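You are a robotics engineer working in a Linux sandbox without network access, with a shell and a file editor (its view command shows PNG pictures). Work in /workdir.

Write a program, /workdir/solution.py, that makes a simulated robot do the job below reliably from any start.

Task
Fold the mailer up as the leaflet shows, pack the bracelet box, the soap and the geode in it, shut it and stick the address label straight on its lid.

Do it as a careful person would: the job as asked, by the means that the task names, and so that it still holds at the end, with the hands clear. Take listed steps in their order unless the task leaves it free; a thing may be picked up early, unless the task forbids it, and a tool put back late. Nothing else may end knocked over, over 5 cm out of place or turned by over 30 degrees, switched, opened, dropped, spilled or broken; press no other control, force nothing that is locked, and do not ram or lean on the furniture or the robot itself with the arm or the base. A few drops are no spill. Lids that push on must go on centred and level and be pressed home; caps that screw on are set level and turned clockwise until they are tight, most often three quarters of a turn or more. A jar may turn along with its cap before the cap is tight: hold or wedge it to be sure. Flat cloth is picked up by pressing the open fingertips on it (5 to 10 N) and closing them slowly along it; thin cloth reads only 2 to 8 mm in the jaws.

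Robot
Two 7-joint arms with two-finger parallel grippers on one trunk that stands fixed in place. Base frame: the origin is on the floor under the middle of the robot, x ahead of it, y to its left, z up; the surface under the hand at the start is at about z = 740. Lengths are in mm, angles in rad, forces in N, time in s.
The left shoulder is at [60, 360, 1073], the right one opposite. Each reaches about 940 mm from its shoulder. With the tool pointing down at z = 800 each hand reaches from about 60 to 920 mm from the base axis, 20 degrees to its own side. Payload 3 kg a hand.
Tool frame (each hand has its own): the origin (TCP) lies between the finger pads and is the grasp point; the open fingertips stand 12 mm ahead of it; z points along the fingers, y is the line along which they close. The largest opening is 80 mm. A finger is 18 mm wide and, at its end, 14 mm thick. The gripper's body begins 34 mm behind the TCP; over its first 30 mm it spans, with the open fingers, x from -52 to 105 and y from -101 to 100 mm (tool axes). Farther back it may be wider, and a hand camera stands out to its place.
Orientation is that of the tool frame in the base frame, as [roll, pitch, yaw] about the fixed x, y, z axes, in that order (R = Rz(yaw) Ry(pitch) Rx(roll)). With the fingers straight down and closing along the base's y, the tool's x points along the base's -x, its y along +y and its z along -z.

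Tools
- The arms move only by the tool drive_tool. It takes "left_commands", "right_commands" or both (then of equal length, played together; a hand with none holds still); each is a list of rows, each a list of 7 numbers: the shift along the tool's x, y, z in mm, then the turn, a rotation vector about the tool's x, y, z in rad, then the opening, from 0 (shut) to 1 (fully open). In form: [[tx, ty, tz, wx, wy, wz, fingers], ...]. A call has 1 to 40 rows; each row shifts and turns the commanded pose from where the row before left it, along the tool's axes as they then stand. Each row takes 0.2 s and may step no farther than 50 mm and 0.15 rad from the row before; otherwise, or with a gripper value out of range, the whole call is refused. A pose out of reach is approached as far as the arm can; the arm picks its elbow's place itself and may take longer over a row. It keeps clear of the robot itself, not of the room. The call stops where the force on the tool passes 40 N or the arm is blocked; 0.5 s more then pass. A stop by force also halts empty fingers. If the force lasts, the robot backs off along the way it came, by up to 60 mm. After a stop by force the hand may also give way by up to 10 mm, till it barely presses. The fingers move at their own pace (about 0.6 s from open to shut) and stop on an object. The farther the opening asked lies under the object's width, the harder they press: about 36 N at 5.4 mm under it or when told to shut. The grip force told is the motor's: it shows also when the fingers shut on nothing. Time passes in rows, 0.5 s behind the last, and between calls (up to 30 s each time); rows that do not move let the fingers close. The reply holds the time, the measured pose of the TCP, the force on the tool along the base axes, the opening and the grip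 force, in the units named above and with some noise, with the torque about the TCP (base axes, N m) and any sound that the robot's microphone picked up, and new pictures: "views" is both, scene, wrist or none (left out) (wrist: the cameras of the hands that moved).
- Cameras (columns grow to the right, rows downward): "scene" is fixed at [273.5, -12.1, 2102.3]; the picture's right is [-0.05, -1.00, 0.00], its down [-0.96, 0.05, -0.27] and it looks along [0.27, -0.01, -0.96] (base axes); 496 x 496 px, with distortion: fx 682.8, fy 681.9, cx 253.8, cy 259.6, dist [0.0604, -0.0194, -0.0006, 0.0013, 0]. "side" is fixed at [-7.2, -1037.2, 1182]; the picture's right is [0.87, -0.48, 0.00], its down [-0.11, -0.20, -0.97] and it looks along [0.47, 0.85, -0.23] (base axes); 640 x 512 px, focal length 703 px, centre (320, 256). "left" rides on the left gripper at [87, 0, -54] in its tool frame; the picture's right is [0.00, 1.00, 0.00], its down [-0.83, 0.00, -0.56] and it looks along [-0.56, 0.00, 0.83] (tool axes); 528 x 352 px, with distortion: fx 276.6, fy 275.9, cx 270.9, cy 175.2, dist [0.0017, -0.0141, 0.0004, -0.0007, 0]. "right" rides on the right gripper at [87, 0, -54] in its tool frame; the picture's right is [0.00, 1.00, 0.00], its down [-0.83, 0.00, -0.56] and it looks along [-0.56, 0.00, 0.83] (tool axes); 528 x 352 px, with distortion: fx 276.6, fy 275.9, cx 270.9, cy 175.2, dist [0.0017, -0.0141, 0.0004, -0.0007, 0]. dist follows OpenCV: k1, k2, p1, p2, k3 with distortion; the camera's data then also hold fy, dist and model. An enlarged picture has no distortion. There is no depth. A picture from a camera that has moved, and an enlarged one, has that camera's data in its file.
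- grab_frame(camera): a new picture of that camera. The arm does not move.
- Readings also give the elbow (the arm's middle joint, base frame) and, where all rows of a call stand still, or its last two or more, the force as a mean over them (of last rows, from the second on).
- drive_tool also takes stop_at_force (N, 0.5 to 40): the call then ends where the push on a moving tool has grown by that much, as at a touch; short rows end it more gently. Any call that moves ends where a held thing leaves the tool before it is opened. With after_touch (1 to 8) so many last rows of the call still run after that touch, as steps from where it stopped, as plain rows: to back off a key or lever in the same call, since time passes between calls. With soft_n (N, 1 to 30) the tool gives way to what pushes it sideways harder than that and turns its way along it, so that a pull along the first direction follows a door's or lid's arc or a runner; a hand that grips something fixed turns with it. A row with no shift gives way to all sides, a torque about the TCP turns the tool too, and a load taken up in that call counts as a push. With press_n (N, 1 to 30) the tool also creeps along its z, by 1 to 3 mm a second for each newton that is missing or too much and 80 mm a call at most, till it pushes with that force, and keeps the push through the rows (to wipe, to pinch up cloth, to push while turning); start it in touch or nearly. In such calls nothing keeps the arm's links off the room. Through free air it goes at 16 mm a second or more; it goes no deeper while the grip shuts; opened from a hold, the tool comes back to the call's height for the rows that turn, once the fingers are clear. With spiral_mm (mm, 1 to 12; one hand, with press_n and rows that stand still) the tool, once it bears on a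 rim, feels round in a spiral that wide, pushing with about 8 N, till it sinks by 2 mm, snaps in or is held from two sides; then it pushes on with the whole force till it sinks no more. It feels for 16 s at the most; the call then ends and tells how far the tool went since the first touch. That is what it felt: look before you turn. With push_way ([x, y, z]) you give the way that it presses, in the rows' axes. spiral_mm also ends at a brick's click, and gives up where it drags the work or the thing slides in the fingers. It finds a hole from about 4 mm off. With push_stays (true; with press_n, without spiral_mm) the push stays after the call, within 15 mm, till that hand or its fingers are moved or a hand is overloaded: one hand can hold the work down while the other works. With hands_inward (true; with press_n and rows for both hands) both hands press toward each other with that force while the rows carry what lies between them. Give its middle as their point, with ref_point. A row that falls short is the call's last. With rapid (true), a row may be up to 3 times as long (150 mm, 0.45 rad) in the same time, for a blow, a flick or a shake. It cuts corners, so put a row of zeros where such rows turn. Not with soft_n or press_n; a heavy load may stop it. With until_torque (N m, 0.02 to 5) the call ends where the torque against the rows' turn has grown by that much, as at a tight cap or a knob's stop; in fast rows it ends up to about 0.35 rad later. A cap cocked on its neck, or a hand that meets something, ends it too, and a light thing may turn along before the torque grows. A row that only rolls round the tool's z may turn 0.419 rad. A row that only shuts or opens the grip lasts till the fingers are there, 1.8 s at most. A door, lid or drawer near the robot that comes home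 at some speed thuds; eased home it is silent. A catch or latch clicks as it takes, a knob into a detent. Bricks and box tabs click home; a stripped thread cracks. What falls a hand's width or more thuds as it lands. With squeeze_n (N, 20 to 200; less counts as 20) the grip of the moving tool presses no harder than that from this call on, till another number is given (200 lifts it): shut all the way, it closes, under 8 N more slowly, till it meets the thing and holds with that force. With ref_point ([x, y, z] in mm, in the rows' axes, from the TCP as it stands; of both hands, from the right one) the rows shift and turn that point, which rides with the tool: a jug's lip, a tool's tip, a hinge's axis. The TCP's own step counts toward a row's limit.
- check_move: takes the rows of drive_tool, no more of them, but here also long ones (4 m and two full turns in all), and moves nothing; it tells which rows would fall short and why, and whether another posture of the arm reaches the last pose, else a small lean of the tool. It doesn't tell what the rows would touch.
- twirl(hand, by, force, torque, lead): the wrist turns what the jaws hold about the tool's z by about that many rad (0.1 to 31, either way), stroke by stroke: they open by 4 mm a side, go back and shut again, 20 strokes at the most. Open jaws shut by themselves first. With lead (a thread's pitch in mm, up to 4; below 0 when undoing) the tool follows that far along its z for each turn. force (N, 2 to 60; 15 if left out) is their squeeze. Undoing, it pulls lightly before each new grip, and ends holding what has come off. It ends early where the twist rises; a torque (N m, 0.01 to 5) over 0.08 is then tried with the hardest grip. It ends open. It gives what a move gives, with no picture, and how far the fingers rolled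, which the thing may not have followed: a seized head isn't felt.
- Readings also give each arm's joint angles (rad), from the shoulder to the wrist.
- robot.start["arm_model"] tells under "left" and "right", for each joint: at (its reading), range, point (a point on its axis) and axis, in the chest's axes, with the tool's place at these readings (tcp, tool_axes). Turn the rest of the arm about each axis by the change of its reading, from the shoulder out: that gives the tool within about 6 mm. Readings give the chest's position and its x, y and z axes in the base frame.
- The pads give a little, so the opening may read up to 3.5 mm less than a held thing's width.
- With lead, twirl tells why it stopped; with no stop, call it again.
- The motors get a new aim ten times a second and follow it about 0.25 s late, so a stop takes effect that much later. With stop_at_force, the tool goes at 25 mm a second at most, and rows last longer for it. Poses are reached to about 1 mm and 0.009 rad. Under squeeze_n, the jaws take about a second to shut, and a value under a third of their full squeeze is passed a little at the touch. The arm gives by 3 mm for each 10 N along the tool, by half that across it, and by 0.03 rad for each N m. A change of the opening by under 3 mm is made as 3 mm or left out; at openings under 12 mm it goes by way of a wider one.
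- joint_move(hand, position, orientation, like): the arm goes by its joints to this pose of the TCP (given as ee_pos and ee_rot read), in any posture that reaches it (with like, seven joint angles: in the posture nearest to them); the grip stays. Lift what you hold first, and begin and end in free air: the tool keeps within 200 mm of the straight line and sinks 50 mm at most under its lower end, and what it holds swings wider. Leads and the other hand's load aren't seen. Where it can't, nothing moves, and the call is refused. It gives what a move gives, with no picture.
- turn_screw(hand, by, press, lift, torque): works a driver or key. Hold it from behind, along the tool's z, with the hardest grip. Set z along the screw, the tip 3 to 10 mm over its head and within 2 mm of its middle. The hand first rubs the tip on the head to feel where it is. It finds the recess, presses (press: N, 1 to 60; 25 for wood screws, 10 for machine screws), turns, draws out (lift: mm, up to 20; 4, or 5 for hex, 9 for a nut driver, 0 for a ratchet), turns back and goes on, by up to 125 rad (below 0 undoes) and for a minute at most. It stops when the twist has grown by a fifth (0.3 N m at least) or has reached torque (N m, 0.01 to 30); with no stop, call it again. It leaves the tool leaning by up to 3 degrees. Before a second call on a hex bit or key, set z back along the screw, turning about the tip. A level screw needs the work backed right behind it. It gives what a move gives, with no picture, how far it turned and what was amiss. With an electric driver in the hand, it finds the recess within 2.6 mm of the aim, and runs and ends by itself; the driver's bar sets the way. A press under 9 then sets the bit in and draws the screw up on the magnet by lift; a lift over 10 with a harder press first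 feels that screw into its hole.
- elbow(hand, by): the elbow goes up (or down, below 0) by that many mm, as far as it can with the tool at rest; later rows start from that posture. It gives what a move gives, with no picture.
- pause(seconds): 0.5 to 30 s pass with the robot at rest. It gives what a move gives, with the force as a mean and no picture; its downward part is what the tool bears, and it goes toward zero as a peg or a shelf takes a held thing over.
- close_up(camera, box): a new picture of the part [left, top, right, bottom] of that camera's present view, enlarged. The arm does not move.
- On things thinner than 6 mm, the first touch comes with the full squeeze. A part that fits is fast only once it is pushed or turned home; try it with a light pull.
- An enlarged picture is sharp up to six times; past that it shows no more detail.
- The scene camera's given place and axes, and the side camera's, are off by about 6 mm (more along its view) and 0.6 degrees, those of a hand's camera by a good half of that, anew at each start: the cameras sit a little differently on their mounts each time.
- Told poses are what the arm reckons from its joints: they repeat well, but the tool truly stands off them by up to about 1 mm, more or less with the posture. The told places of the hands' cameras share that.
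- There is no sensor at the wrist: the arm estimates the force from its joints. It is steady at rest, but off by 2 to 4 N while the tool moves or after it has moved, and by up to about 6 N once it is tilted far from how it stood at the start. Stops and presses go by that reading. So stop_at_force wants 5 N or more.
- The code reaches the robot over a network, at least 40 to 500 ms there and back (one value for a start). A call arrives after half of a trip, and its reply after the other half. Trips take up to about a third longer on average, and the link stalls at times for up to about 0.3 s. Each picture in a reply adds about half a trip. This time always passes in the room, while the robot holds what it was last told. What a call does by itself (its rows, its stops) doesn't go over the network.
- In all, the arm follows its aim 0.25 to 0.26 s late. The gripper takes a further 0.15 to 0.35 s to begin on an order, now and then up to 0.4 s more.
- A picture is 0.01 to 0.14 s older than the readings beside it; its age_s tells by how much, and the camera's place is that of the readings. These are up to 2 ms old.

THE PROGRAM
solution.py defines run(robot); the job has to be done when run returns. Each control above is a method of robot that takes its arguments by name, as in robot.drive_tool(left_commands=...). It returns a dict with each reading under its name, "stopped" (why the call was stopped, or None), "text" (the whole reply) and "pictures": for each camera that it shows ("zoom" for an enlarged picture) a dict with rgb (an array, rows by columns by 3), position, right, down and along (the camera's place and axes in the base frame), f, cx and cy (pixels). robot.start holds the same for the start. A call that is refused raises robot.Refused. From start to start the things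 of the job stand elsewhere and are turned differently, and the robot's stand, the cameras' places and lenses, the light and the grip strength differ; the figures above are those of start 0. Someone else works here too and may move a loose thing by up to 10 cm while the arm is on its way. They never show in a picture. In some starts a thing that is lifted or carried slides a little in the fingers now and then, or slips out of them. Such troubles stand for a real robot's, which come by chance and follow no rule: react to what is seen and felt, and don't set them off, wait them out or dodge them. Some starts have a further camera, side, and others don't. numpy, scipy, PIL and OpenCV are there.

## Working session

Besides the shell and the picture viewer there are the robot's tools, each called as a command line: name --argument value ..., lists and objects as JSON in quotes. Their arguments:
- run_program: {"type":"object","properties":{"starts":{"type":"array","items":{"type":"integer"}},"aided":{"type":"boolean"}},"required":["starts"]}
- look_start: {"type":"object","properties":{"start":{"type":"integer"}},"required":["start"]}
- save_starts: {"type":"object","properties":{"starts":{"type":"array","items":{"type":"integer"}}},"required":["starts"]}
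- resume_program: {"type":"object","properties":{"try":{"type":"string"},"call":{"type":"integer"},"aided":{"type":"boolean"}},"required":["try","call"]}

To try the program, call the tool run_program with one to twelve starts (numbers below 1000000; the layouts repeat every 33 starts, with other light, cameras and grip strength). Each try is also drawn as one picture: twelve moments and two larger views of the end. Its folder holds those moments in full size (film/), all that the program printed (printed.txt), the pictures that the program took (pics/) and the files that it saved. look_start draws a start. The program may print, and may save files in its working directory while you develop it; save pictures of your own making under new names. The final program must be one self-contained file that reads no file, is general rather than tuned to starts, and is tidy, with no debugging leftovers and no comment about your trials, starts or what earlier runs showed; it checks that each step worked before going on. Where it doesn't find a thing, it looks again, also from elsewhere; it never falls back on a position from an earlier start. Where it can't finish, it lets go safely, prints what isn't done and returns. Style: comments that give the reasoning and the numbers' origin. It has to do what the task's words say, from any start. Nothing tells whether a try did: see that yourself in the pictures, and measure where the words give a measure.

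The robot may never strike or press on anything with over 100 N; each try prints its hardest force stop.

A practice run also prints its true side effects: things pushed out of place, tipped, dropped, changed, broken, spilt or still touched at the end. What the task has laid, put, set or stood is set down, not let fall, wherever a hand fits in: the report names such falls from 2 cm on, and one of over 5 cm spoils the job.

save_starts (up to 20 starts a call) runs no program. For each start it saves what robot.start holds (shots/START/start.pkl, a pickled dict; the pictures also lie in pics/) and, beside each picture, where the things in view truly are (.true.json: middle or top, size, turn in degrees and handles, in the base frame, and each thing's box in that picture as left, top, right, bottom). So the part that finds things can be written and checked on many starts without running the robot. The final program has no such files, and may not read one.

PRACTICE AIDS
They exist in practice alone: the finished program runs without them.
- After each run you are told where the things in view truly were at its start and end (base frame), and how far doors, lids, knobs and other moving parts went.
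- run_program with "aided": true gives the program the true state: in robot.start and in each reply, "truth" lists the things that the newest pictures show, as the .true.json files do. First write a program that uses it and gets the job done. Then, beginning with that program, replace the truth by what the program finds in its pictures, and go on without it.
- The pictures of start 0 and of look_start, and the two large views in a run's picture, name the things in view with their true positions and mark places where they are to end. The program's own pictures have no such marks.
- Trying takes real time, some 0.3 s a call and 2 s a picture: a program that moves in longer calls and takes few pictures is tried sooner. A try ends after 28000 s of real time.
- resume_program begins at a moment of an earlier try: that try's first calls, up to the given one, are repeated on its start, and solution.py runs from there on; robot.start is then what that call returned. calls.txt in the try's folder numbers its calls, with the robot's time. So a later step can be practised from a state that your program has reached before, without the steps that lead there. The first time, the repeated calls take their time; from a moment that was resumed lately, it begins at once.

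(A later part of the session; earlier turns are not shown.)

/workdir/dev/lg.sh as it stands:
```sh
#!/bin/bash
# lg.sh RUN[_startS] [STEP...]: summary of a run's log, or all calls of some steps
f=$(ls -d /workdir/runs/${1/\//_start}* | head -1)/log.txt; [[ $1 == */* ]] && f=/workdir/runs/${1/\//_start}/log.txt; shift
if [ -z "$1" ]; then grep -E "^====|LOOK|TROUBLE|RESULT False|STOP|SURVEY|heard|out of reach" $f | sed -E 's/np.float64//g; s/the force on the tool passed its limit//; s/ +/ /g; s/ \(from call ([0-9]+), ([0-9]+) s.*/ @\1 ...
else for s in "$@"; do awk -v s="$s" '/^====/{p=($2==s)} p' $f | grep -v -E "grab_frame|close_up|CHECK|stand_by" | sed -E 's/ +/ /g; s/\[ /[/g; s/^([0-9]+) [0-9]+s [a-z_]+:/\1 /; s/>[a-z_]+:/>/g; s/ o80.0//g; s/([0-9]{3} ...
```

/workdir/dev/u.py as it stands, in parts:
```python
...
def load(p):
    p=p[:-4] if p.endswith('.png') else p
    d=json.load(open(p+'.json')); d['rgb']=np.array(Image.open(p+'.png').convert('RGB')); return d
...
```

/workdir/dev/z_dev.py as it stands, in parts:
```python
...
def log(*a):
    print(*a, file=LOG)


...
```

```bash
cd /workdir && for s in 8 3 5 1 2; do echo "== $s"; dev/lg.sh 087/$s | cut -c1-200; done
```

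```text
== 8
==== 0 find the things @0 0s
 SURVEY x=670 y=-33(+1.3) yaw=10 edge 445.0 {'walls': {'x': (570.0), 'y': 70.0, 'yaw': 0.0}, 'sides': {'x': (570.0), 'y': 200.0, 'yaw': -90.0}, 'lid': {'x': (570.0), 'y': 70.0, 'yaw': -90.0}} {'scene'
==== 1 clear the ground @26 22s
 LOOK x=670 y=-33(+1.2) yaw=10 [1.00]
==== 2 slide the blank into place @80 121s
 LOOK x=570 y=70 yaw=0 [1.00]
==== 3 fold the front wall @94 144s
 LOOK x=570 y=70 yaw=0 F=20 [0.99]
 LOOK x=569 y=71(+1.0) yaw=0 F=80 [1.00]
==== 4 raise the end of the lid @125 203s
 LOOK x=570 y=71 yaw=0 F=80 T=21 [1.00]
==== 5 fold the back wall @146 240s
 LOOK x=570 y=71 yaw=0 F=78 B=40 L=1 T=20 [0.99]
 LOOK x=571 y=70 yaw=-0 F=80 B=70 L=-9 T=18(-3.4) [0.99]
==== 6 turn the box @173 307s
 LOOK x=567 y=202 yaw=-90 F=80 B=60 L=-14 T=20 [0.99]
==== 7 fold the right ears @192 346s
 LOOK x=567 y=202 yaw=-90 F=80 B=66 L=-13 T=20 rbe=88 [0.99]
216 413s fold_ears:1634>turn_front_ear:1666 move 5 |r [547.5 112.9 806. ] F[-1 -1 -1] o29.8 right hand out of reach, approached as far as the arm can: row 3 (row 3: the arm would meet the other arm; s
 TROUBLE a hand did not reach its place
219 417s recover:2024 withdraw 11 |r [548.2 112.1 807.7] F[-2 -1 0] o69.9 e-70 right hand out of reach, approached as far as the arm can: row 1 (row 1: the arm would meet the other arm; short by 3.0 m
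233 447s fold_ears:1634>turn_front_ear:1666 move 5 |r [547.7 110.5 810.1] F[-1 -1 -1] o29.8 right hand out of reach, approached as far as the arm can: row 3 (row 3: the arm would meet the other arm; s
 TROUBLE a hand did not reach its place
236 451s recover:2024 withdraw 11 |r [548. 110.6 810.4] F[-1 -2 0] o69.9 e-70 right hand out of reach, approached as far as the arm can: row 1 (row 1: the arm would meet the other arm; short by 4.0 mm
250 482s fold_ears:1634>turn_front_ear:1666 move 5 |r [547.3 110.7 810.6] F[-2 0 -1] o29.8 right hand out of reach, approached as far as the arm can: row 3 (row 3: the arm would meet the other arm; sh
 TROUBLE a hand did not reach its place
253 485s recover:2024 withdraw 11 |r [547.1 110.3 810.7] F[-2 0 -1] o69.9 e-67 right hand out of reach, approached as far as the arm can: row 1 (row 1: the arm would meet the other arm; short by 4.0 m
267 516s fold_ears:1634>turn_front_ear:1666 move 5 |r [548. 111.1 809.5] F[-1 -1 -1] o29.8 right hand out of reach, approached as far as the arm can: row 3 (row 3: the arm would meet the other arm; sh
 TROUBLE a hand did not reach its place
270 520s recover:2024 withdraw 11 |r [547.2 111.1 810.2] F[-1 -1 -1] o69.9 e-69 right hand out of reach, approached as far as the arm can: row 1 (row 1: the arm would meet the other arm; short by 4.0 
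== 3
==== 0 find the things @0 0s
 SURVEY x=609 y=-110 yaw=107 edge 400.0 {'walls': {'x': (525.0), 'y': -70.0, 'yaw': 0.0}, 'sides': {'x': (525.0), 'y': 30.0, 'yaw': -90.0}, 'lid': {'x': (535.0), 'y': 0.0, 'yaw': -90.0}} {'scene': arr
==== 1 clear the ground @26 19s
 LOOK x=609 y=-110 yaw=107 [1.00]
==== 2 slide the blank into place @62 81s
 LOOK x=611 y=-100 yaw=35 [1.00]
 LOOK x=526 y=-70 yaw=-0 [1.00]
==== 3 fold the front wall @90 130s
 LOOK x=526 y=-70 yaw=-0 F=21 [0.99]
118 172s fold_front:1553 move 17 |r [ 525.2 -115.5 787.1] F[ 2 -3 3] o80.0 e77 right hand out of reach, approached as far as the arm can: row 16 (row 16: the arm would meet the other arm; short by 6.0
 TROUBLE a hand did not reach its place
 LOOK x=525 y=-27 yaw=-0 F=65 [0.99]
 LOOK x=524 y=-63 yaw=0 F=65 [0.99]
 LOOK x=525 y=-63(+1.3) yaw=0 F=79 [0.99]
==== 4 raise the end of the lid @157 238s
 LOOK x=524 y=-63(+1.0) yaw=0 F=80 T=20 [0.99]
==== 5 fold the back wall @179 272s
 LOOK x=524 y=-63(+1.0) yaw=0 F=79 B=32 L=13 T=7 [0.99]
 LOOK x=525 y=-63 yaw=0 F=79 B=31 L=13 T=7 [0.99]
 RESULT False
 LOOK x=525 y=-63 yaw=0 F=79 B=36 L=12 T=7 [0.98]
 LOOK x=525 y=-64 yaw=0 F=80 B=71 L=-16 T=3 [0.99]
==== 6 turn the box @227 374s
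 LOOK x=524 y=30 yaw=-90 F=80 B=63 L=-17 T=0(-2.6) [0.99]
==== 7 fold the right ears @239 401s
 LOOK x=525 y=30 yaw=-90 F=80 B=67 L=-17 T=1 rbe=87 [0.99]
 LOOK x=525 y=31 yaw=-90 F=81 B=68 L=-18 T=2 rbe=88 rfe=85 [0.99]
==== 8 fold the left ears @269 472s
277 494s fold_ears:1634>push_back_ear:1647 move 22 |l [538.5 116. 775.7] F[ 0 -1 1] o0.4 e-161f left hand out of reach, approached as far as the arm can: row 20 (row 20: the arm would meet the other a
 TROUBLE a hand did not reach its place
 LOOK x=525 y=-2 yaw=-88 F=81 B=68 L=-16 T=1 lbe=74(+6.1) rbe=92(+12.1) rfe=84(+2.6) [0.99]
 LOOK x=525 y=-3 yaw=-88 F=81 B=65 L=-16 lbe=88 rbe=88(+8.3) rfe=85(+3.0) [0.99]
 LOOK x=525 y=-3 yaw=-88 F=81 B=65 L=-17 T=2 lbe=90 lfe=85 rbe=88(+8.0) rfe=84 [0.99]
==== 9 raise the side flaps @318 578s
 LOOK x=525 y=-3 yaw=-88 F=80 B=65 L=-16 T=0(-2.6) lbe=83(+3.1) lfe=84 lo=32 lt=11(+2.9) li=-5(-6.4) rbe=84(+4.4) rfe=84 ro=31 rt=10 ri=-2(-3.2) [0.99]
==== 10 roll the right wall @337 616s
359 650s roll_side:1758 move 12 |r [520. -87.2 807.7] F[4 2 3] o38.0 e-144f right hand out of reach, approached as far as the arm can: row 1 (row 1: the arm would meet the other arm; short by 3.0 mm a
 TROUBLE a hand did not reach its place
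 LOOK x=523 y=-3 yaw=-88 F=82 B=69 L=-19 T=0(-2.7) lbe=83 lfe=84 lo=28 lt=10(+2.5) li=-9(-10.1) rbe=88(+7.8) rfe=84 ro=51 rt=13(-30.1) ri=32(+31.1) [0.99]
393 700s roll_side:1758 move 12 |r [517.5 -88. 806.9] F[3 1 0] o38.0 e-94f right hand out of reach, approached as far as the arm can: row 1 (row 1: the arm would meet the other arm; short by 3.0 mm an
 TROUBLE a hand did not reach its place
 LOOK x=520 y=-2 yaw=-88 F=82 B=69 L=-19 T=-0(-3.2) lbe=83 lfe=84 lo=25 lt=11(+2.8) li=-5(-6.2) rbe=90(+10.1) rfe=83 ro=51 rt=43(-3.4) ri=3 [0.99]
426 748s roll_side:1758 move 12 |r [515.3 -88. 807. ] F[2 2 2] o38.5 e-93f right hand out of reach, approached as far as the arm can: row 1 (row 1: the arm would meet the other arm; short by 3.0 mm an
 TROUBLE a hand did not reach its place
 LOOK x=517 y=-1 yaw=-88 F=81 B=69 L=-20 T=0(-2.9) lbe=83 lfe=84 lo=24 lt=11(+2.8) li=-3(-3.8) rbe=88(+8.0) rfe=84 ro=51 rt=44(-3.9) ri=4 [0.99]
== 5
==== 0 find the things @0 0s
 SURVEY x=522 y=-22 yaw=-102 edge 350.0 {'walls': {'x': (490.0), 'y': -70.0, 'yaw': 0.0}, 'sides': {'x': (510.0), 'y': 30.0, 'yaw': -90.0}, 'lid': {'x': (520.0), 'y': 30.0, 'yaw': -90.0}} {'scene': ar
==== 1 clear the ground @26 20s
 LOOK x=522 y=-22 yaw=-102 [1.00]
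==== 2 slide the blank into place @77 111s
 LOOK x=500 y=-40 yaw=-55 [1.00]
 LOOK x=488 y=-71 yaw=-0 [1.00]
==== 3 fold the front wall @105 162s
117 184s fold_front:1545>lift_edge:1537 move 10 |r [ 512.3 -235.8 755. ] F[ 3 2 -1] o80.0 e52 STOP stopped in row 4 (left hand): at 40 N (the readings
 TROUBLE stopped in row 4 (left hand): at 40 N (the readings are from after the stop); the commanded pose is now the measured one
 LOOK x=488 y=-69(-1.0) yaw=0 [1.00]
 LOOK x=488 y=-69(-1.0) yaw=0 F=21 [0.99]
 LOOK x=488 y=-69 yaw=0 F=79 [1.00]
==== 4 raise the end of the lid @161 256s
 LOOK x=488 y=-69(-1.2) yaw=0 F=79 T=20 [1.00]
==== 5 fold the back wall @182 290s
 LOOK x=488 y=-69(-1.2) yaw=0 F=77 B=39 L=2 T=17 [0.99]
 LOOK x=487 y=-70(-1.6) yaw=0 F=78 B=72 L=-17 T=17 [0.99]
==== 6 turn the box @209 355s
 LOOK x=512 y=30 yaw=-90 F=80 B=65 L=-18 T=14 [0.99]
==== 7 fold the right ears @221 383s
 LOOK x=512 y=31 yaw=-90 F=80 B=69 L=-18 T=16 rbe=82 [0.99]
 LOOK x=512 y=32 yaw=-90 F=80 B=69 L=-19 T=17 rbe=82 rfe=85 [0.99]
==== 8 fold the left ears @251 456s
259 480s fold_ears:1634>push_back_ear:1647 move 22 |l [525.9 115.8 774.8] F[1 3 0] o0.0 e-138f left hand out of reach, approached as far as the arm can: row 21 (row 21: the arm would meet the other ar
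 TROUBLE stopped in row 22 (right hand): at 41 N (the readings are from after the stop); the commanded pose is now the measured one
261 482s recover:2024 withdraw 11 |r [ 509.8 -147. 755.6] F[ 2 0 -2] o79.7 e-134f the left forearm leant on something, up to 6 N STOP stopped in row 2 (left hand): the arm was blocked (hand on somethi
263 482s fold_ears:1631>hold_flap:1627>hold:1507 travel 3 |r [ 510. -146.9 755.6] F[ 2 1 -2] o79.7 the left forearm leant on something, up to 5 N STOP stopped in row 1 (left hand): the arm was blocked
 TROUBLE stopped in row 1 (left hand): the arm was blocked (forearm on the other arm); the commanded pose is now the measured one
265 484s recover:2024 withdraw 11 |r [ 509.8 -146.7 755.6] F[ 3 1 -1] o79.7 e-134f STOP stopped in row 1 (left hand): the arm was blocked (forearm on the other arm); the commande
267 485s fold_ears:1631>hold_flap:1627>hold:1507 travel 3 |r [ 509.8 -146.8 755.5] F[ 1 0 -2] o79.7 STOP stopped in row 1 (left hand): the arm was blocked (forearm on the other arm); the commande
 TROUBLE stopped in row 1 (left hand): the arm was blocked (forearm on the other arm); the commanded pose is now the measured one
 LOOK x=513 y=-8(-1.0) yaw=-87 F=80 B=70 L=-18 T=14 lbe=68(+6.2) rbe=79 rfe=84 [0.99]
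 LOOK x=536 y=30 yaw=-90 F=80 B=67 L=-18 T=15 lbe=63 rbe=80 rfe=84 [0.99]
 LOOK x=536(+1.1) y=30 yaw=-90 F=80 B=66 L=-17 T=14 lbe=80 rbe=83(+4.2) rfe=84 [0.99]
 LOOK x=537 y=30 yaw=-90 F=80 B=66 L=-17 T=15 lbe=80 lfe=85 rbe=82(+3.0) rfe=85(+3.4) [0.99]
==== 9 raise the side flaps @327 617s
 LOOK x=537 y=30 yaw=-90 F=80 B=66 L=-17 T=14 lbe=80 lfe=85 lo=32 lt=10 li=-2(-3.0) rbe=84(+5.0) rfe=86(+4.4) ro=30 rt=13(+5.7) ri=-5(-5.9) [0.99]
==== 10 roll the right wall @347 657s
376 704s roll_side:1768 land 10 |r [529.8 -62. 769.1] F[-1 -4 26] o9.5 e25 heard: click, click
 LOOK x=542 y=30 yaw=-92 F=90 B=86 L=-21 T=15 lbe=82 lfe=85 lo=25 lt=10 li=-2(-2.9) rbe=82(-7.4) rfe=84(-5.8) ro=89 rt=90 ri=90 [0.99]
==== 11 roll the left wall @388 719s
411 760s roll_side:1768 land 10 |l [538.2 120.2 769.5] F[-3 3 26] o9.5 e44 heard: click, click
 LOOK x=543 y=30 yaw=-93 F=89 B=89 L=-21 T=16 lbe=84 lfe=85(-4.4) lo=91 lt=90 li=90 rbe=82 rfe=83 ro=89 rt=90 ri=90 [0.98]
==== 12 press the side walls home @423 774s
 LOOK x=542(+1.2) y=29 yaw=-93 L=-23 T=16 [0.98]
==== 13 draw the box to the middle @444 808s
==== 14 pack the bracelet box @444 808s
 LOOK x=542(+1.2) y=30 yaw=-93 L=-23 T=16 [0.98]
==== 15 pack the soap @474 851s
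 LOOK x=542 y=33 yaw=-93 L=-23 T=16 [0.98]
==== 16 pack the geode @499 884s
 LOOK x=543(+1.2) y=33 yaw=-93 L=-23 T=17 [0.98]
==== 17 fold the tuck flap @524 920s
 LOOK x=543(+1.1) y=33(-1.0) yaw=-93 L=-23 T=16 [0.98]
 LOOK x=543(+1.5) y=33(-1.4) yaw=-92 L=-23 T=84 [0.98]
==== 18 fold the left wing @541 949s
 LOOK x=543(+1.2) y=32(-1.5) yaw=-92 L=-12(+2.9) T=83 lw=86 [0.97]
==== 19 fold the right wing @559 986s
 LOOK x=543(+1.3) y=32(-1.6) yaw=-93 L=-11(+3.3) T=83 lw=86 rw=90(+4.0) [0.97]
==== 20 lower the lid @577 1022s
 LOOK x=548 y=33 yaw=-92 L=27 T=82 lw=78(-9.3) rw=90(+3.9) [0.97]
==== 21 shut the lid @589 1045s
 LOOK x=547(-1.7) y=32(-1.2) yaw=-92(+0.9) L=90 T=90 lw=78(-10.4) rw=90 [0.98]
 RESULT False
 LOOK x=547(-1.9) y=32(-1.3) yaw=-92 L=92 T=90 lw=78(-10.4) rw=90 [0.98]
 RESULT False
 LOOK x=547(-1.7) y=31(-1.7) yaw=-92 L=92 T=90 lw=78(-10.4) rw=90 [0.98]
 RESULT False
 LOOK x=547(-1.8) y=32(-1.4) yaw=-92 L=90 T=90 lw=78(-10.4) rw=90 [0.98]
 RESULT False
== 1
==== 0 find the things @0 0s
 SURVEY x=531 y=25(-1.0) yaw=-97 edge 445.0 {'walls': {'x': (520.0), 'y': -10.0, 'yaw': 0.0}, 'sides': {'x': (580.0), 'y': 160.0, 'yaw': -90.0}, 'lid': {'x': (520.0), 'y': 90.0, 'yaw': -90.0}} {'scene
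==== 1 clear the ground @26 19s
69 84s clear_ground:1422>park:1407 travel 25 |l [721.8 358.2 804.1] F[-2 0 1] o13.3 e74 STOP stopped in row 21 (left hand): the held thing left the tool; the commanded pose is now the
 TROUBLE the thing slipped out of the fingers
 LOOK x=531 y=25(-0.9) yaw=-97 [1.00]
 LOOK x=531 y=25(-0.9) yaw=-97 [1.00]
==== 2 slide the blank into place @116 139s
 LOOK x=534 y=49(-1.0) yaw=-45 [1.00]
 LOOK x=519 y=-11 yaw=0 [1.00]
==== 3 fold the front wall @144 189s
 LOOK x=519(-1.6) y=-11 yaw=0 F=20 [0.99]
 LOOK x=520 y=-11 yaw=0 F=78 [1.00]
==== 4 raise the end of the lid @175 244s
 LOOK x=520(-1.1) y=-12 yaw=0 F=78 T=20 [1.00]
==== 5 fold the back wall @196 277s
 LOOK x=520(-1.1) y=-12 yaw=0 F=79 B=39 T=20 [0.98]
 LOOK x=523 y=-11 yaw=-0 F=80 B=75 L=-24 T=5 [0.99]
==== 6 turn the box @223 342s
231 363s move_box:1620 move 5 |r [525.5 134.7 787.4] F[ 0 -1 0] o59.8 right hand out of reach, approached as far as the arm can: row 1 (row 1: the arm would meet the other arm; short by 10.0 mm and 0.
 TROUBLE a hand did not reach its place
233 365s recover:2024 withdraw 11 |r [525.5 134.7 787.4] F[ 0 -1 0] o59.8 e-76 right hand out of reach, approached as far as the arm can: row 1 (row 1: the arm would meet the other arm; short by 5.0 m
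==== 7 fold the right ears @233 365s
 LOOK x=578 y=160(-1.3) yaw=-88 F=80 B=70 L=-25 T=5 rbe=82 [1.00]
 LOOK x=578 y=160(-1.1) yaw=-88 F=80 B=70 L=-25 T=5 rbe=82 rfe=85 [1.00]
==== 8 fold the left ears @265 448s
 LOOK x=576 y=160(-1.3) yaw=-88 F=79 B=70 L=-26 T=5 lbe=84 rbe=88(+7.3) rfe=86(+4.1) [0.99]
 LOOK x=578 y=159(-2.2) yaw=-88 F=80 B=71 L=-26 T=5 lbe=83 lfe=85 rbe=85(+4.7) rfe=88(+5.9) [1.00]
==== 9 raise the side flaps @296 523s
 LOOK x=577 y=157(-1.0) yaw=-88 F=79 B=70 L=-25 T=5 lbe=84 lfe=85 lo=32 lt=11(+4.7) li=-4(-5.4) rbe=84(+3.6) rfe=87(+5.4) ro=31 rt=10(+3.0) ri=-1(-2.7) [0.99]
==== 10 roll the right wall @315 560s
344 605s roll_side:1768 land 10 |r [573.3 66.4 770.5] F[-5 -6 25] o9.6 e39 heard: click, click
 LOOK x=580 y=157 yaw=-89 F=90 B=86 L=-27 T=6 lbe=86 lfe=85 lo=25 lt=11 li=-5(-6.4) rbe=82(-7.5) rfe=84(-5.1) ro=89 rt=90 ri=90 [0.99]
==== 11 roll the left wall @356 619s
380 661s roll_side:1768 land 10 |l [571.1 246.9 769.6] F[-1 1 26] o9.4 e32 heard: click, click
 LOOK x=583 y=156(-1.0) yaw=-89 F=89 B=89 L=-27 T=6 lbe=77 lfe=84 lo=91 lt=90 li=90 rbe=84 rfe=84(-5.9) ro=90 rt=90 ri=90 [0.99]
==== 12 press the side walls home @392 675s
 LOOK x=582 y=156(-1.3) yaw=-89 L=-27 T=6 [0.99]
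==== 13 draw the box to the middle @413 708s
 LOOK x=521 y=90(-1.3) yaw=-90 L=-27 T=6 [0.99]
==== 14 pack the bracelet box @430 737s
 LOOK x=521 y=90 yaw=-90 L=-27 T=6 [0.99]
==== 15 pack the soap @460 778s
 LOOK x=521 y=95(-1.0) yaw=-91 L=-27 T=6 [0.99]
==== 16 pack the geode @485 810s
 LOOK x=521(+0.9) y=95(-1.2) yaw=-91 L=-27 T=6 [0.99]
==== 17 fold the tuck flap @510 844s
 LOOK x=521 y=94(-1.6) yaw=-91 L=-27 T=6 [0.98]
 LOOK x=521(+1.2) y=94(-1.7) yaw=-90 L=-25 T=83 [0.98]
==== 18 fold the left wing @527 874s
 LOOK x=521(+1.0) y=94(-1.9) yaw=-91 L=-13(+3.5) T=83 lw=87 [0.97]
==== 19 fold the right wing @545 910s
 LOOK x=521 y=94(-2.1) yaw=-91 L=-13(+3.5) T=83 lw=87 rw=84 [0.97]
==== 20 lower the lid @563 946s
 LOOK x=524(-2.1) y=93(-1.7) yaw=-91 L=28 T=83 lw=83(-4.4) rw=84 [0.96]
==== 21 shut the lid @575 968s
 LOOK x=526(-2.3) y=92(-2.8) yaw=-91 L=90 T=90 lw=83(-5.6) rw=84(-4.7) [0.98]
==== 22 peel the label off @601 1006s
==== 23 lay the label on the lid @613 1030s
 LOOK x=526(-1.8) y=92(-2.6) yaw=-91 L=90 T=90 lw=83(-5.6) rw=84 [0.98]
 LOOK label scene 125 [] frame [527.9 82.3 800.5] 89 true [651.0, -263.0, 903.0] -121.0 44
 LOOK label left 126 [] frame [527.9 82.3 800.5] 89 true [651.0, -263.0, 903.0] -121.0 44
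 LOOK label left 127 [(array([-0.9, -1.4]), (0.9))] frame [527. 97.8 864.1] 89 true [528.0, 96.0, 861.0] -91.0 38
==== 24 smooth the label down @637 1067s
 LOOK x=526(-2.0) y=93(-1.3) yaw=-91 L=90 T=90 lw=83(-5.6) rw=84(-4.7) [0.98]
 LOOK x=526(-2.6) y=92(-2.6) yaw=-91 L=86 T=89 lw=83(-5.6) rw=84(-4.7) [0.98]
 LOOK label scene 133 [(array([ 1.7, -1.7]), (-0.5))] frame [528.3 82.4 800.5] 89 true [530.0, 82.0, 799.0] -91.0 2
== 2
==== 0 find the things @0 0s
 SURVEY x=620 y=60(+1.2) yaw=-60 edge 490.0 {'walls': {'x': (565.0), 'y': -50.0, 'yaw': 0.0}, 'sides': {'x': (565.0), 'y': 60.0, 'yaw': -90.0}, 'lid': {'x': (565.0), 'y': 10.0, 'yaw': -90.0}} {'scene'
==== 1 clear the ground @26 27s
 LOOK x=620 y=60(+1.2) yaw=-60 [1.00]
==== 2 slide the blank into place @63 104s
 LOOK x=610 y=-10(+1.4) yaw=-35 [1.00]
 LOOK x=564(-1.1) y=-50(+1.3) yaw=-0 [1.00]
==== 3 fold the front wall @91 161s
 LOOK x=564(-1.1) y=-50(+1.3) yaw=-0 F=21 [0.99]
 LOOK x=564 y=-49(+1.6) yaw=0 F=80 [0.99]
==== 4 raise the end of the lid @122 225s
 LOOK x=564 y=-49(+1.5) yaw=-0 F=80 T=21 [0.99]
==== 5 fold the back wall @143 265s
 LOOK x=564 y=-49(+1.5) yaw=-0 F=79 B=40 L=1 T=19 [0.99]
 LOOK x=565 y=-49(+1.6) yaw=-0 F=80 B=72 L=-21 T=20 [0.99]
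==== 6 turn the box @170 338s
 LOOK x=566 y=57 yaw=-90 F=80 B=69 L=-22 T=20 [0.99]
==== 7 fold the right ears @182 368s
 LOOK x=565 y=58 yaw=-90 F=80 B=68 L=-22 T=20 rbe=89 [0.99]
 LOOK x=565 y=58 yaw=-90 F=80 B=68 L=-22 T=20 rbe=89 rfe=85 [0.99]
==== 8 fold the left ears @212 448s
 LOOK x=564 y=58 yaw=-90 F=80 B=69 L=-22 T=20 lbe=85 rbe=85(+4.2) rfe=86(+4.0) [0.99]
 LOOK x=564 y=58 yaw=-90 F=81 B=69 L=-21 T=20 lbe=87 lfe=85 rbe=85(+4.6) rfe=86(+3.3) [0.99]
==== 9 raise the side flaps @242 530s
 LOOK x=564 y=57 yaw=-90 F=80 B=68 L=-21 T=19 lbe=87(+6.0) lfe=84 lo=32 lt=10 li=-3(-4.8) rbe=83(+2.8) rfe=85(+2.5) ro=31 rt=10(+2.5) ri=-1(-2.9) [0.99]
==== 10 roll the right wall @261 572s
292 629s roll_side:1768 land 10 |r [556.3 -34.3 769.8] F[-4 -4 26] o9.5 e38 heard: click, click
 LOOK x=567 y=58(+1.6) yaw=-92 F=90 B=86 L=-24 T=21 lbe=89 lfe=84 lo=24 lt=10 li=-2(-3.7) rbe=79(-9.9) rfe=84(-5.8) ro=90 rt=90 ri=90 [0.99]
==== 11 roll the left wall @304 645s
325 688s roll_side:1768 land 10 |l [563. 147.4 768.6] F[-4 3 28] o9.5 e36 heard: click, click
 LOOK x=567 y=58(+1.5) yaw=-92 F=90 B=88 L=-23 T=20 lbe=85 lfe=86(-3.5) lo=90 lt=90 li=90 rbe=79 rfe=83 ro=89 rt=90 ri=90 [0.98]
==== 12 press the side walls home @337 704s
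 LOOK x=569(+1.1) y=57(+1.0) yaw=-92 L=-25 T=20 [0.98]
==== 13 draw the box to the middle @358 743s
 LOOK x=566(+1.4) y=10(+1.1) yaw=-90 L=-24 T=20 [0.99]
==== 14 pack the bracelet box @375 778s
386 799s pack:1444>take:1372 move 5 |l [777.8 485.1 810.4] F[ 0 -1 0] o38.8 STOP stopped in row 5 (left hand): the held thing left the tool; the commanded pose is now the 
 TROUBLE the thing slipped out of the fingers
 LOOK x=567(+1.9) y=10(+1.2) yaw=-90 L=-24 T=20 [0.99]
 LOOK x=568(+2.5) y=10(+1.5) yaw=-90 L=-24 T=20 [0.99]
==== 15 pack the soap @437 890s
 TROUBLE the soap is not in the jaws
 LOOK x=567(+2.1) y=14(+1.1) yaw=-90 L=-24 T=20 [0.98]
 LOOK x=568(+2.5) y=15(+1.6) yaw=-90 L=-24 T=21 [0.98]
==== 16 pack the geode @486 968s
 LOOK x=570(+2.8) y=14(+1.9) yaw=-90 L=-24 T=20 [0.98]
==== 17 fold the tuck flap @512 1013s
 LOOK x=569(+1.6) y=13(+1.4) yaw=-89 L=-25 T=20 [0.98]
 LOOK x=567 y=13(+1.5) yaw=-89 L=-25 T=83 [0.98]
==== 18 fold the left wing @529 1046s
 LOOK x=566 y=13(+1.6) yaw=-90 L=-14 T=83 lw=87 [0.97]
==== 19 fold the right wing @547 1088s
 LOOK x=567 y=13(+2.0) yaw=-90 L=-12(+2.6) T=82 lw=87 rw=88 [0.96]
==== 20 lower the lid @565 1131s
 LOOK x=569(-1.6) y=12(+1.5) yaw=-90 L=28 T=81 lw=87 rw=86 [0.96]
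==== 21 shut the lid @577 1157s
 LOOK x=571(-1.8) y=13(+1.7) yaw=-90 L=86 T=90 lw=87 rw=86(-2.7) [0.98]
==== 22 peel the label off @603 1202s
==== 23 lay the label on the lid @615 1230s
 LOOK x=571(-2.3) y=12(+1.4) yaw=-90 L=83(-8.2) T=90 lw=87 rw=86 [0.97]
 LOOK label scene 124 [] frame [572.6 2.4 800.5] 90 true [746.0, -362.0, 902.0] -59.0 44
 LOOK label left 125 [] frame [572.6 2.4 800.5] 90 true [746.0, -362.0, 902.0] -59.0 44
 LOOK label left 126 [(array([-0.2, -3. ]), (-0.6))] frame [573.2 14.4 860.8] 92 true [574.0, 9.0, 858.0] -90.0 38
==== 24 smooth the label down @639 1277s
 LOOK x=571(-2.4) y=13(+1.7) yaw=-90 L=83 T=90 lw=87 rw=86(-2.7) [0.97]
 LOOK x=571(-1.5) y=13(+1.6) yaw=-90 L=86 T=90 lw=87 rw=86(-2.7) [0.97]
 LOOK label scene 132 [(array([ 1.2, -1.8]), (0.0))] frame [573.4 2.6 800.5] 90 true [575.0, -1.0, 799.0] -90.0 3
```

```bash
cd /workdir && cat dev/z_dev.py; ls runs/087_start3 | head -30; sed -n 100,104p runs/087_start3/calls.txt | cut -c1-400
```

```text
# ======== development wrapper (not part of the final program)
import pickle, sys, time, traceback, base64
np.set_printoptions(precision=1, suppress=True, linewidth=250)
LOG = open('log.txt', 'w', buffering=1)
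TN = {'front': 'front wall', 'back': 'back wall', 'lid': 'lid', 'tuck': 'tuck flap'}
for _s in ('left ', 'right '):
    TN.update({_s + a: _s + b for a, b in (('back ear', 'back ear'), ('front ear', 'front ear'), ('wing', 'lid wing'), ('outer', 'outer wall'), ('top', 'wall top'), ('inner', 'inner wall'))})
SHORT = {n: (n[0].upper() if ' ' not in n else n[0] + ''.join(w[0] for w in n.split()[1:])) for n in TN}


def log(*a):
    print(*a, file=LOG)


class Spy:
    def __init__(self, robot):
        self._r, self.start, self.Refused = robot, robot.start, robot.Refused
        self.n, self.truth, self.t, self.fresh, self.pics = FIRST_CALL, {}, 0, set(), 0
        self.seen, self.moved = {}, 0
        self.take(robot.start)

    def take(self, r):
        if r.get('truth'):
            self.fresh = {t['name'] for t in r['truth']}
        for t in r.get('truth') or []:
            self.truth[t['name']] = t
            if r.get('pictures'):
                self.seen[t['name']] = self.n
            self.seen.setdefault(t['name'], -1)

    def state(self):
        m = self.truth.get('mailer')
        if not m:
            return None
        st = {'x': m['centre'][0], 'y': m['centre'][1], 'yaw': m['yaw']}
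        st.update({n: self.truth['mailer ' + t]['now'] for n, t in TN.items() if 'mailer ' + t in self.truth and self.seen['mailer ' + t] >= self.moved})
        return st

    def __getattr__(self, name):
        def call(**kw):
            keys = [k for k in kw if k.endswith('_commands')]
            if name == 'drive_tool' and len(kw[keys[0]]) > 2 and any(f'{f.name}:{f.lineno}'.startswith(tuple(SPLIT)) for f in traceback.extract_stack()) \
                    and not any(f.name == 'travel' for f in traceback.extract_stack()):
                for i in range(0, len(kw[keys[0]]), 2):
                    r = call(**{**kw, **{k: kw[k][i:i + 2] for k in keys}})
                    if r['stopped']:
                        break
                return r
            where = '>'.join(f'{f.name}:{f.lineno}' for f in traceback.extract_stack()[:-1] if f.name in Job.__dict__ and f.name not in ('attempt', 'view'))
            via = [f.name for f in traceback.extract_stack()[:-1] if f.name in Arms.__dict__][:1]
            try:
                r = getattr(self._r, name)(**kw)
            except self.Refused as e:
                self.n += 1
                log(self.n, where, name, 'STOP REFUSED', str(e)[:200])
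                raise
            self.n += 1
            self.take(r)
            self.t = r.get('time', self.t)
            if name == 'check_move':
                if 'fall short' in r['text']:
                    log(self.n, where, 'CHECK', r['text'][:230].replace('\n', ' / '))
                return r
            if name in ('grab_frame', 'close_up'):
                self.pics += 1
                log(self.n, name, kw['camera'], 'pic', self.pics)
                return r
            self.moved = self.n
            hands = [h for h in HANDS if h + '_commands' in kw or kw.get('hand') == h]
            rows = max([len(kw[h + '_commands']) for h in hands if h + '_commands' in kw] or [0])
            heard = [l[:260] for l in r['text'].splitlines() if not l.startswith(('stops so far', 'time', 'left_', 'right_', 'chest', 'left joints', 'right joints', 'stopped'))]
            log(self.n, f'{self.t:.0f}s', where, *via, rows or name, *[
                f"|{h[0]} {np.array(r[h + '_ee_pos'])} F{np.rint(r[h + '_force']).astype(int)} o{r[h + '_opening']:.1f}" + (f" e{(np.array(r[h + '_elbow'][:2]) - SHOULDER[h]) @ unit(bearing(r[h + '_ee_pos'][:2] - SHOULDER[h]) + 90 * OUTWARD[h]):.0f}" + ('f' if r[h + '_joint angles'][1] < 0 else '') + (' WRIST' if abs(r[h + '_joint angles'][4]) > 1.7 and r[h + '_joint angles'][5] < -.1 else '') if rows > 5 or not rows else '') for h in (HANDS if SPLIT else hands or HANDS)],
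                *heard, *(['STOP', r['stopped'][:90]] if r['stopped'] else []))
            if TRACE and any(k in where for k in TRACE) and hands:
                self.n += 1
                self.pics += 1
                self.take(self._r.grab_frame(camera='scene'))
                log(self.n, '      true', fmt(self.state()) if 'label' not in where else [self.truth.get('address label', {}).get(k) for k in ('centre', 'yaw', 'tilt')] + [r['right_grip_force']])
            return r
        return call


def fmt(st, other=None):
    if st is None:
        return '-'
    return ' '.join(f"{SHORT.get(k, k)}={v:.0f}" + (f"({wrap(v - other[k]):+.1f})" if other and k in other and abs(wrap(v - other[k])) > (.9 if k in ('x', 'y', 'yaw') else 2.5) else '')
                    for k, v in st.items() if abs(v) > .6 or k in ('x', 'y', 'yaw') or other and abs(other.get(k, 0)) > 2.5)


SPY = None
_follow, _view_init, _measure = follow, View.__init__, measure_good


def view_init(self, picture, camera, balls):
    _view_init(self, picture, camera, balls)
    self.meta = dict(n=SPY.n, pic=SPY.pics, camera=camera.name, balls=balls, error=camera.error.copy(), gain=camera.gain)


View.__init__ = view_init


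def follow(views, guesses, spread):
    t0 = time.process_time()
    st = _follow(views, guesses, spread)
    tr = SPY.state()
    pickle.dump(dict(views=[v.meta for v in views], guesses=guesses, spread=spread, truth=tr, found=st, fresh=SPY.fresh), open(f'look_{SPY.n}.pkl', 'wb'))
    log('   LOOK', fmt(st and {**dict.fromkeys(['x', 'y', 'yaw', *TN], 0.), **st}, tr), '' if st else 'FAILED true: ' + fmt(tr), f'[{time.process_time() - t0:.1f}s', f'{agreement(views, st):.2f}]' if st else ']')
    return st


def measure_good(view, name, near, floor=TABLE):
    g = _measure(view, name, near, floor)
    t = SPY.truth.get(name)
    if view.meta['n'] == SPY.n:
        pickle.dump(dict(view=view.meta, name=name, near=near, floor=floor, truth=t), open(f'good_{SPY.n}.pkl', 'wb'))
        log('   GOOD', name, None if g is None else (g[:2, 3], round(bearing(g[:, 0]))), t and (t['centre'], t['yaw'], t['tilt']))
    return g


_slid = Job.slid_by


def slid_by(self):
    name, held, mark = self.carried
    s = _slid(self)
    t = SPY.truth.get(name)
    log('   SLID', name, s, 'mark', round(mark, 1), 'true', t and np.array(t['centre']) - apply(self.arms.pose('left') @ held, [0, 0, 9]))
    return s


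Job.slid_by = slid_by
_patches = white_patches


def white_patches(view, frame, reach, least_light=1.):
    found = _patches(view, frame, reach, least_light)
    if least_light == 1.:
        t = SPY.truth.get('address label', {})
        log('   LOOK label', view.camera.name, view.meta['pic'], [(p[:2, 3], round(bearing(p[:, 0]), 1)) for p in found], 'frame', frame[:3, 3], round(bearing(frame[:, 1])), 'true', t.get('centre'), t.get('yaw'), t.get('tilt'))
    return found


def run(robot):
    global SPY, STATE, FIRST_CALL, TRACE, SPLIT, LAST_STEP
    fresh = robot.start['time'] < 1
    if fresh and STATE:
        STATE, FIRST_CALL, TRACE, SPLIT, LAST_STEP = '', 0, [], [], 99
    SPY = spy = Spy(robot)
    first = 0
    if STATE:
        spy.start = {**spy.pause(seconds=.5), 'arm_model': pickle.loads(base64.b64decode(STATE)).get('arm_model') or ARM_MODEL}
    job = Job(spy)
    if STATE:
        saved = pickle.loads(base64.b64decode(STATE))
        first = saved['index'] + SHIFT
        job.room.__dict__.update(saved['room'])
        if job.room.clutter is not None:
            job.room.clutter = ndimage.distance_transform_edt(~np.unpackbits(job.room.clutter)[:job.room.GRID[..., 0].size].reshape(job.room.GRID.shape[:2]).astype(bool)) * job.room.CELL
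        for name, d in saved['cameras'].items():
            job.cameras[name].__dict__.update(d)
        job.__dict__.update(saved['job'])
        job.arms.jaws, job.arms.load = saved['jaws'], saved['load']
        job.overview = job.view('scene')
    if 'experiment' in globals() and STATE:
        try:
            experiment(job)
        except Exception:
            print(traceback.format_exc()[-900:])
        return
    steps = job.steps()
    t0 = time.time()
    for index, (what, place, step, tries) in enumerate(steps):
        if index < first:
            continue
        room = dict(job.room.__dict__)
        if room['clutter'] is not None:
            room['clutter'] = np.packbits(room['clutter'] == 0)
        pickle.dump(dict(index=index, call=spy.n, room=room, cameras={n: c.__dict__ for n, c in job.cameras.items()}, jaws=job.arms.jaws, load=job.arms.load,
                         job={k: v for k, v in job.__dict__.items() if k not in ('robot', 'room', 'arms', 'cameras', 'overview')}), open(f'state_{index}.pkl', 'wb'))
        if index > LAST_STEP:
            break
        log(f'==== {index} {what} (from call {spy.n}, {spy.t:.0f} s, real {time.time() - t0:.0f} s)')

        def logged(attempt):
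            try:
                ok = step(attempt)
            except Trouble as t:
                log('   TROUBLE', t)
                raise
            log('   RESULT', ok)
            return ok
        try:
            ok = job.attempt(what, place, logged, min(tries, MAX_TRIES))
        except Exception:
            print(traceback.format_exc()[-900:])
            log(traceback.format_exc())
            return
        if index == 0 and ok:
            log('   SURVEY', fmt(job.room.mailer, spy.state()), 'edge', job.room.edge, job.places, {n: c.error for n, c in job.cameras.items()})
            log('   ', {n: (g[:2, 3], round(bearing(g[:, 0])), spy.truth.get(n, {}).get('centre'), spy.truth.get(n, {}).get('yaw')) for n, g in job.room.goods.items()},
                job.room.label[:3, 3], bearing(job.room.label[:, 0]), spy.truth.get('address label'))
        if not ok:
            print('FAILED at', index, what)
            break
    else:
        print('ALL DONE')
    print(f'{spy.n} calls, {spy.t:.0f} s, real {time.time() - t0:.0f} s')
calls.txt
film
film.png
good_26.pkl
good_29.pkl
good_45.pkl
log.txt
look_114.pkl
look_127.pkl
look_139.pkl
look_157.pkl
look_179.pkl
look_194.pkl
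look_201.pkl
look_215.pkl
look_227.pkl
look_239.pkl
look_254.pkl
look_267.pkl
look_288.pkl
look_303.pkl
look_316.pkl
look_337.pkl
look_373.pkl
look_406.pkl
look_439.pkl
look_62.pkl
look_76.pkl
look_90.pkl
pics
100 144.7 s drive_tool
101 146.1 s drive_tool
102 147.9 s drive_tool
103 148.7 s drive_tool
104 150.7 s drive_tool
```

```bash
cd /workdir && W=130 dev/lg.sh 087/3 10 | head -48; grep -h "would meet" runs/087_start*/log.txt | sed -E 's/.*(right|left) hand out of reach/\1/' | cut -c1-330 | head -4
```

```text
==== 10 roll the right wall (from call 337, 616 s, real 793 s)
341 1740>1717>1507 travel 10 |l [530 92.2 839.3] F[0 -2 0] e-119f
342 1740>1717>1507 travel joint_move |l [531 92.5 839.2] F[1 -2 0] e-100f
343 1740>1717>1507 travel joint_move |l [530 92.4 839.4] F[1 -2 1] e-57f
344 1740>1717>1508 land 3 |l [530 91.7 816 ] F[1 -2 0]
345 1740>1717>1508 land 7 |l [530 91.6 812.4] F[0 -2 14] e-101f
346 1740>1721 move 3 |l [529 91.5 811.5] F[0 -2 18] o70.6
347 1740>1721 move 3 |l [526 91.7 810.8] F[1 -2 20] o61.2
348 1740>1721 move 3 |l [525 91.3 809.3] F[3 -1 24] o52.9
349 1740>1721 move 3 |l [524 91.5 807.3] F[6 -2 24] o44.3
351 1744 travel 20 |r [527 -282 779.5] F[1 3 1] o79.8 e-139f
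352 1744 travel joint_move |r [527 -282 779.7] F[4 0 1] o79.8 e-119f
353 1744 travel joint_move |r [527 -282 780.4] F[2 1 1] o79.8 e-69f
354 1745 move 4 |r [526 -253 779.9] F[2 0 0] o79.6
355 1746 move 21 |r [520 -106 809.7] F[3 0 3] o79.6 e-93f
356 1757 move 3 |r [520 -97.7 803.5] F[1 2 4] o60.1
357 1757 move 2 |r [520 -92.1 806 ] F[2 0 2] o48.4
358 1757 move 2 |r [520 -86.9 808.2] F[4 2 2] o40.4
359 1758 move 12 |r [520 -87.2 807.7] F[4 2 3] o38.0 e-144f right hand out of reach, approached as far as the arm can: row 1 (row 
 TROUBLE a hand did not reach its place
360 2024 withdraw pause |l [522 91.1 807 ] F[3 -3 25] o43.7 e-100f |r [520 -87.3 807.7] F[4 2 3] o38.0 e-144f
361 2024 withdraw 1 |r [519 -87.6 807.1] F[2 0 2] o78.0
362 2024 withdraw 11 |r [520 -105 857.1] F[2 2 0] o78.0 e-134f
363 2024 withdraw joint_move |r [520 -105 857.3] F[2 1 1] o78.0 e-130f
364 2024 withdraw joint_move |r [520 -105 856.7] F[3 2 -1] o78.0 e-80f
365 2024 withdraw joint_move |r [519 -105 856.7] F[2 2 0] o78.0 e-43f
366 2024 withdraw 11 |l [518 99.2 851.2] F[1 -1 1] o43.9 e-91f
367 2024 withdraw joint_move |l [518 99.2 851 ] F[1 -1 1] o43.9 e-87f
368 2024 withdraw joint_move |l [518 99.4 851.2] F[0 -2 0] o43.9 e-50f
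 LOOK x=523 y=-3 yaw=-88 F=82 B=69 L=-19 T=0(-2.7) lbe=83 lfe=84 lo=28 lt=10(+2.5) li=-9(-10.1) rbe=88(+7.8) rfe=84 ro=51 rt=13(-3
377 1740>1717>1507 travel 11 |l [526 90.3 839 ] F[0 -2 1] o73.8 e-83f
378 1740>1717>1507 travel joint_move |l [527 90.1 839.2] F[0 -2 -1] o73.8 e-56f
379 1740>1717>1508 land 3 |l [525 92. 815.4] F[-1 0 1] o73.8
380 1740>1717>1508 land 7 |l [526 92.3 812 ] F[-1 0 14] o73.7 e-101f
381 1740>1721 move 3 |l [524 92.1 811.5] F[-1 -1 17] o66.2
382 1740>1721 move 3 |l [523 92.7 810.1] F[1 -1 20] o58.8
383 1740>1721 move 3 |l [522 92.9 809 ] F[4 -1 21] o51.6
384 1740>1721 move 3 |l [520 92.9 806.7] F[7 -1 22] o44.2
386 1744 travel 19 |r [523 -227 823.9] F[2 1 1] o78.0 e-80f
387 1744 travel joint_move |r [524 -227 823.7] F[4 1 0] o78.0 e-54f
388 1745 move 3 |r [522 -198 823.5] F[3 0 1] o78.0
389 1746 move 15 |r [517 -105 809.3] F[3 1 2] o78.0 e-88f
390 1757 move 3 |r [517 -97.4 803.4] F[3 0 3] o62.1
391 1757 move 2 |r [517 -91. 805.9] F[2 0 4] o48.4
392 1757 move 2 |r [517 -88. 806.9] F[3 1 0] o38.0
393 1758 move 12 |r [517 -88. 806.9] F[3 1 0] o38.0 e-94f right hand out of reach, approached as far as the arm can: row 1 (row 1:
 TROUBLE a hand did not reach its place
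394 2024 withdraw pause |l [519 92.2 807 ] F[3 -3 23] o43.8 e-100f |r [517 -88. 806.9] F[3 1 0] o38.0 e-94f
right, approached as far as the arm can: row 1 (row 1: the arm would meet the other arm; short by 10.0 mm and 0.0 rad)
right, approached as far as the arm can: row 1 (row 1: the arm would meet the other arm; short by 5.0 mm and 0.0 rad)
234 fold_ears:1631>hold_flap:1627>hold:1507 CHECK left hand would fall short: row 1, 2, 3, 4, 5, 6, 7, 8, 9, 10, 11, 12 (row 1: the arm would meet the other arm; short by 35.0 mm and 0.052 rad; another posture of the arm reaches the last pose)
96 fold_front:1545>lift_edge:1527 CHECK right hand would fall short: row 4, 5, 6, 7, 8, 9, 10, 11, 12 (row 4: the arm would meet the other arm; short by 16.0 mm and 0.07 rad; another posture of the arm reaches the last pose)
```

```bash
cd /workdir && cat > dev/el.py <<'EOF'
import re,sys
for run in sys.argv[1:]:
    print('==',run)
    cur=None; seq={'l':[],'r':[]}
    def flush():
        if cur and (seq['l'] or seq['r']): print(cur,' L:',' '.join(seq['l']),' R:',' '.join(seq['r']))
    for line in open('/workdir/runs/'+run.replace('/','_start')+'/log.txt'):
        if line.startswith('===='):
            flush(); cur=line.split()[1]; seq={'l':[],'r':[]}
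        for h,e in re.findall(r'\|([lr]) \[[^|]*? e(-?\d+f?)',line):
            t=('*' if 'joint_move' in line else 's' if 'stand_by' in line else '')+e
            if t[0]=='*' and seq[h] and seq[h][-1][0]=='*': seq[h][-1]=t
            else: seq[h].append(t)
    flush()
EOF
python3 dev/el.py 087/3 087/2 | cut -c1-260; python3 -c "
import pickle
m=pickle.load(open('/workdir/shots/0/start.pkl','rb'))['arm_model']
print(m['left']); print(m['right']['range'])"
```

```text
== 087/3
0  L: s35 s53 s-9f s41 s-22f  R: s25f s-4 s2f s-2 s39f
1  L: 26 52 54 109 132 135 81 75 61 59 s-90f  R: s38f
2  L: -190f -190f -98f s23 -111f -126f -117f s118  R: -38 -40 -86 s39f -96 -101 -110 s109f
3  L: -113f -119f -120f -120f -118f *-77f s124 s123 -110f -123f -123f s-153f  R: -5 2 10 33 34 31 s-30f 48 44 77 77 59 s-38f 40 44 s-39f 55 145 237 237 221 s104
4  L: 64 65 64 61 62 62 s-87f  R: -116f -125f -126f s-153f
5  L: 104 113 182 182 203 s80 s83 238 211 211 237 s78 234 163 163 239 s76  R: -125f -130f -126f s-151f 129 133 132 135 s-151f
6  L: s71  R: -196f -200f -228f s-84f
7  L: -100f -123f -123f -124f  R: 193 -47 -46 123 123 s85 -133f -137f -109f -110f -118f s63
8  L: -107f -161f -161f -137f *-108f s119 157 -35 -36 122 124 s122 -116f -122f -100f -100f -112f s79  R: -113f -124f -124f -115f *-70f s46 -105f -128f -128f -128f
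9  L: -131f -138f -141f -131f -131f -138f -140f -113f -112f -117f s96  R: -181f -185f -187f -183f -183f -184f -186f -167f -167f -173f s-96f
10  L: -119f *-57f -101f -100f -91f *-50f s82 -83f *-56f -101f -100f -90f *-49f s86 -84f *-58f -103f -103f -93f *-47f s85  R: -139f *-69f -93f -144f -144f -134f *-43f s65 -80f *-54f -88f -94f -94f -81f *-40f s64 -79f *-54f -76f -93f -93f -79f *-40f s65
== 087/2
0  L: -113f s83 s121 s191 s160 s154  R: 6f s3 s-0 s-11 s-16 s2
1  L: 79 107 108 96 102 99 70 60 119 116 s176  R: s1
2  L: 110 109 101 s187 117 115 129 s199  R: -14 -14 -8 s3f -37 -39 -10 s-2f
3  L: 207 204 203 203 s199  R: -17 -19 -18 -23 -22 -22 s0f 25 30 70 71 43 s-6f
4  L: 120 126 125 122 122 119 s185  R: 58 61 60 s-5f
5  L: 246 242 284 284 311 s183 310 233 233 311 s169  R: 38 45 43 43 s-8f
6  L: s180  R: 4 7 -62 s4f
7  L: 176 177 177 177  R: -15 -109 -108 -12 -12 s3f -63 -76 11 11 -21 s3
8  L: 247 -12 -11 141 165 s186 8 -8 56 56 30 s-10f  R: -2 -1 -1 -1
9  L: 13 17 16 16 16 16 16 14 14 11 s-7f  R: -55 -55 -55 -52 -52 -57 -58 -43 -43 -50 s4f
10  L: 43 *99 104 103 s-64f  R: -35 *101 109 40 38 38 34 s-5f
11  L: 87 113 39 38 36 31 s-16f  R: 59 64 64 s-8f
12  L: 29 29 s-20f  R: 26 27 s-9f
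13  L: *95f s75f  R: -64 -84 s29f
14  L: -129 -126 -125 -130 -132 *96 s-94f -216f -131f -146f -144f -192f -206f -206f -206f -176f -179f -180f -168f  R: 28f *91f s91f 127f s92f
15  L: -139f -129f -129f -141f *-105f s66 142 -108f -119f -168f -169f -167f -133f  R: 90f s88f 130f s84f
16  L: -136f -162f -162f -177f -177f -177f -140f  R: 
17  L: s128 106 128 128 122 s130  R: s85f 84f s88f
18  L: 299 307 307 314 s117  R: -121 -125 -137 -140 s126f
19  L: -142f -145f -148f s-88f  R: 295f 304f 304f 311f s115f
20  L: 112 116 118 119 110 s-100f  R: 115f s121f
21  L: 118 139 67 137 137 126 126 s184  R: 121f s171f
22  L:   R: 95f 130f 170f 168f 158f
23  L: 253 256 244 245  R: 273f 283f 288f
24  L: s113 245 249 s147  R: s137f 200f 213f 231f 219f 220f 236f 215f 212f 231f s245f
{'at': [0.02653, 0.07453, 0.00175, 2.20453, 0.00035, 0.86167, 0.02897], 'range': [[-2.86234, 2.86234], [-1.72788, 1.72788], [-2.86234, 2.86234], [0.10472, 3.03687], [-2.86234, 2.86234], [-0.57596, 3.12414], [-3.64774, 2.07694]], 'point': [[60.0, 360.0, 0.0], [60.0, 360.0, 0.0], [83.5, 359.4, 315.1], [165.8, 357.0, 309.0], [510.9, 347.2, 121.8], [510.9, 347.2, 121.8], [599.0, 344.7, 14.9]], 'axis': [[0.0, 0.0, -1.0], [0.0266, 0.9996, 0.0], [-0.0745, 0.002, -0.9972], [0.0283, 0.9996, -0.0001], [-0.7592, 0.0216, 0.6505], [0.028, 0.9996, -0.0004], [-0.0008, 0.0005, 1.0]], 'slides': [False, False, False, False, False, False, False], 'tcp': [599.1, 344.7, -85.1], 'tool_axes': [[-1.0, -0.0009, -0.0008], [-0.0009, 1.0, -0.0005], [0.0008, -0.0005, -1.0]]}
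[[-2.86234, 2.86234], [-1.72788, 1.72788], [-2.86234, 2.86234], [0.10472, 3.03687], [-2.86234, 2.86234], [-0.57596, 3.12414], [-3.64774, 2.07694]]
```

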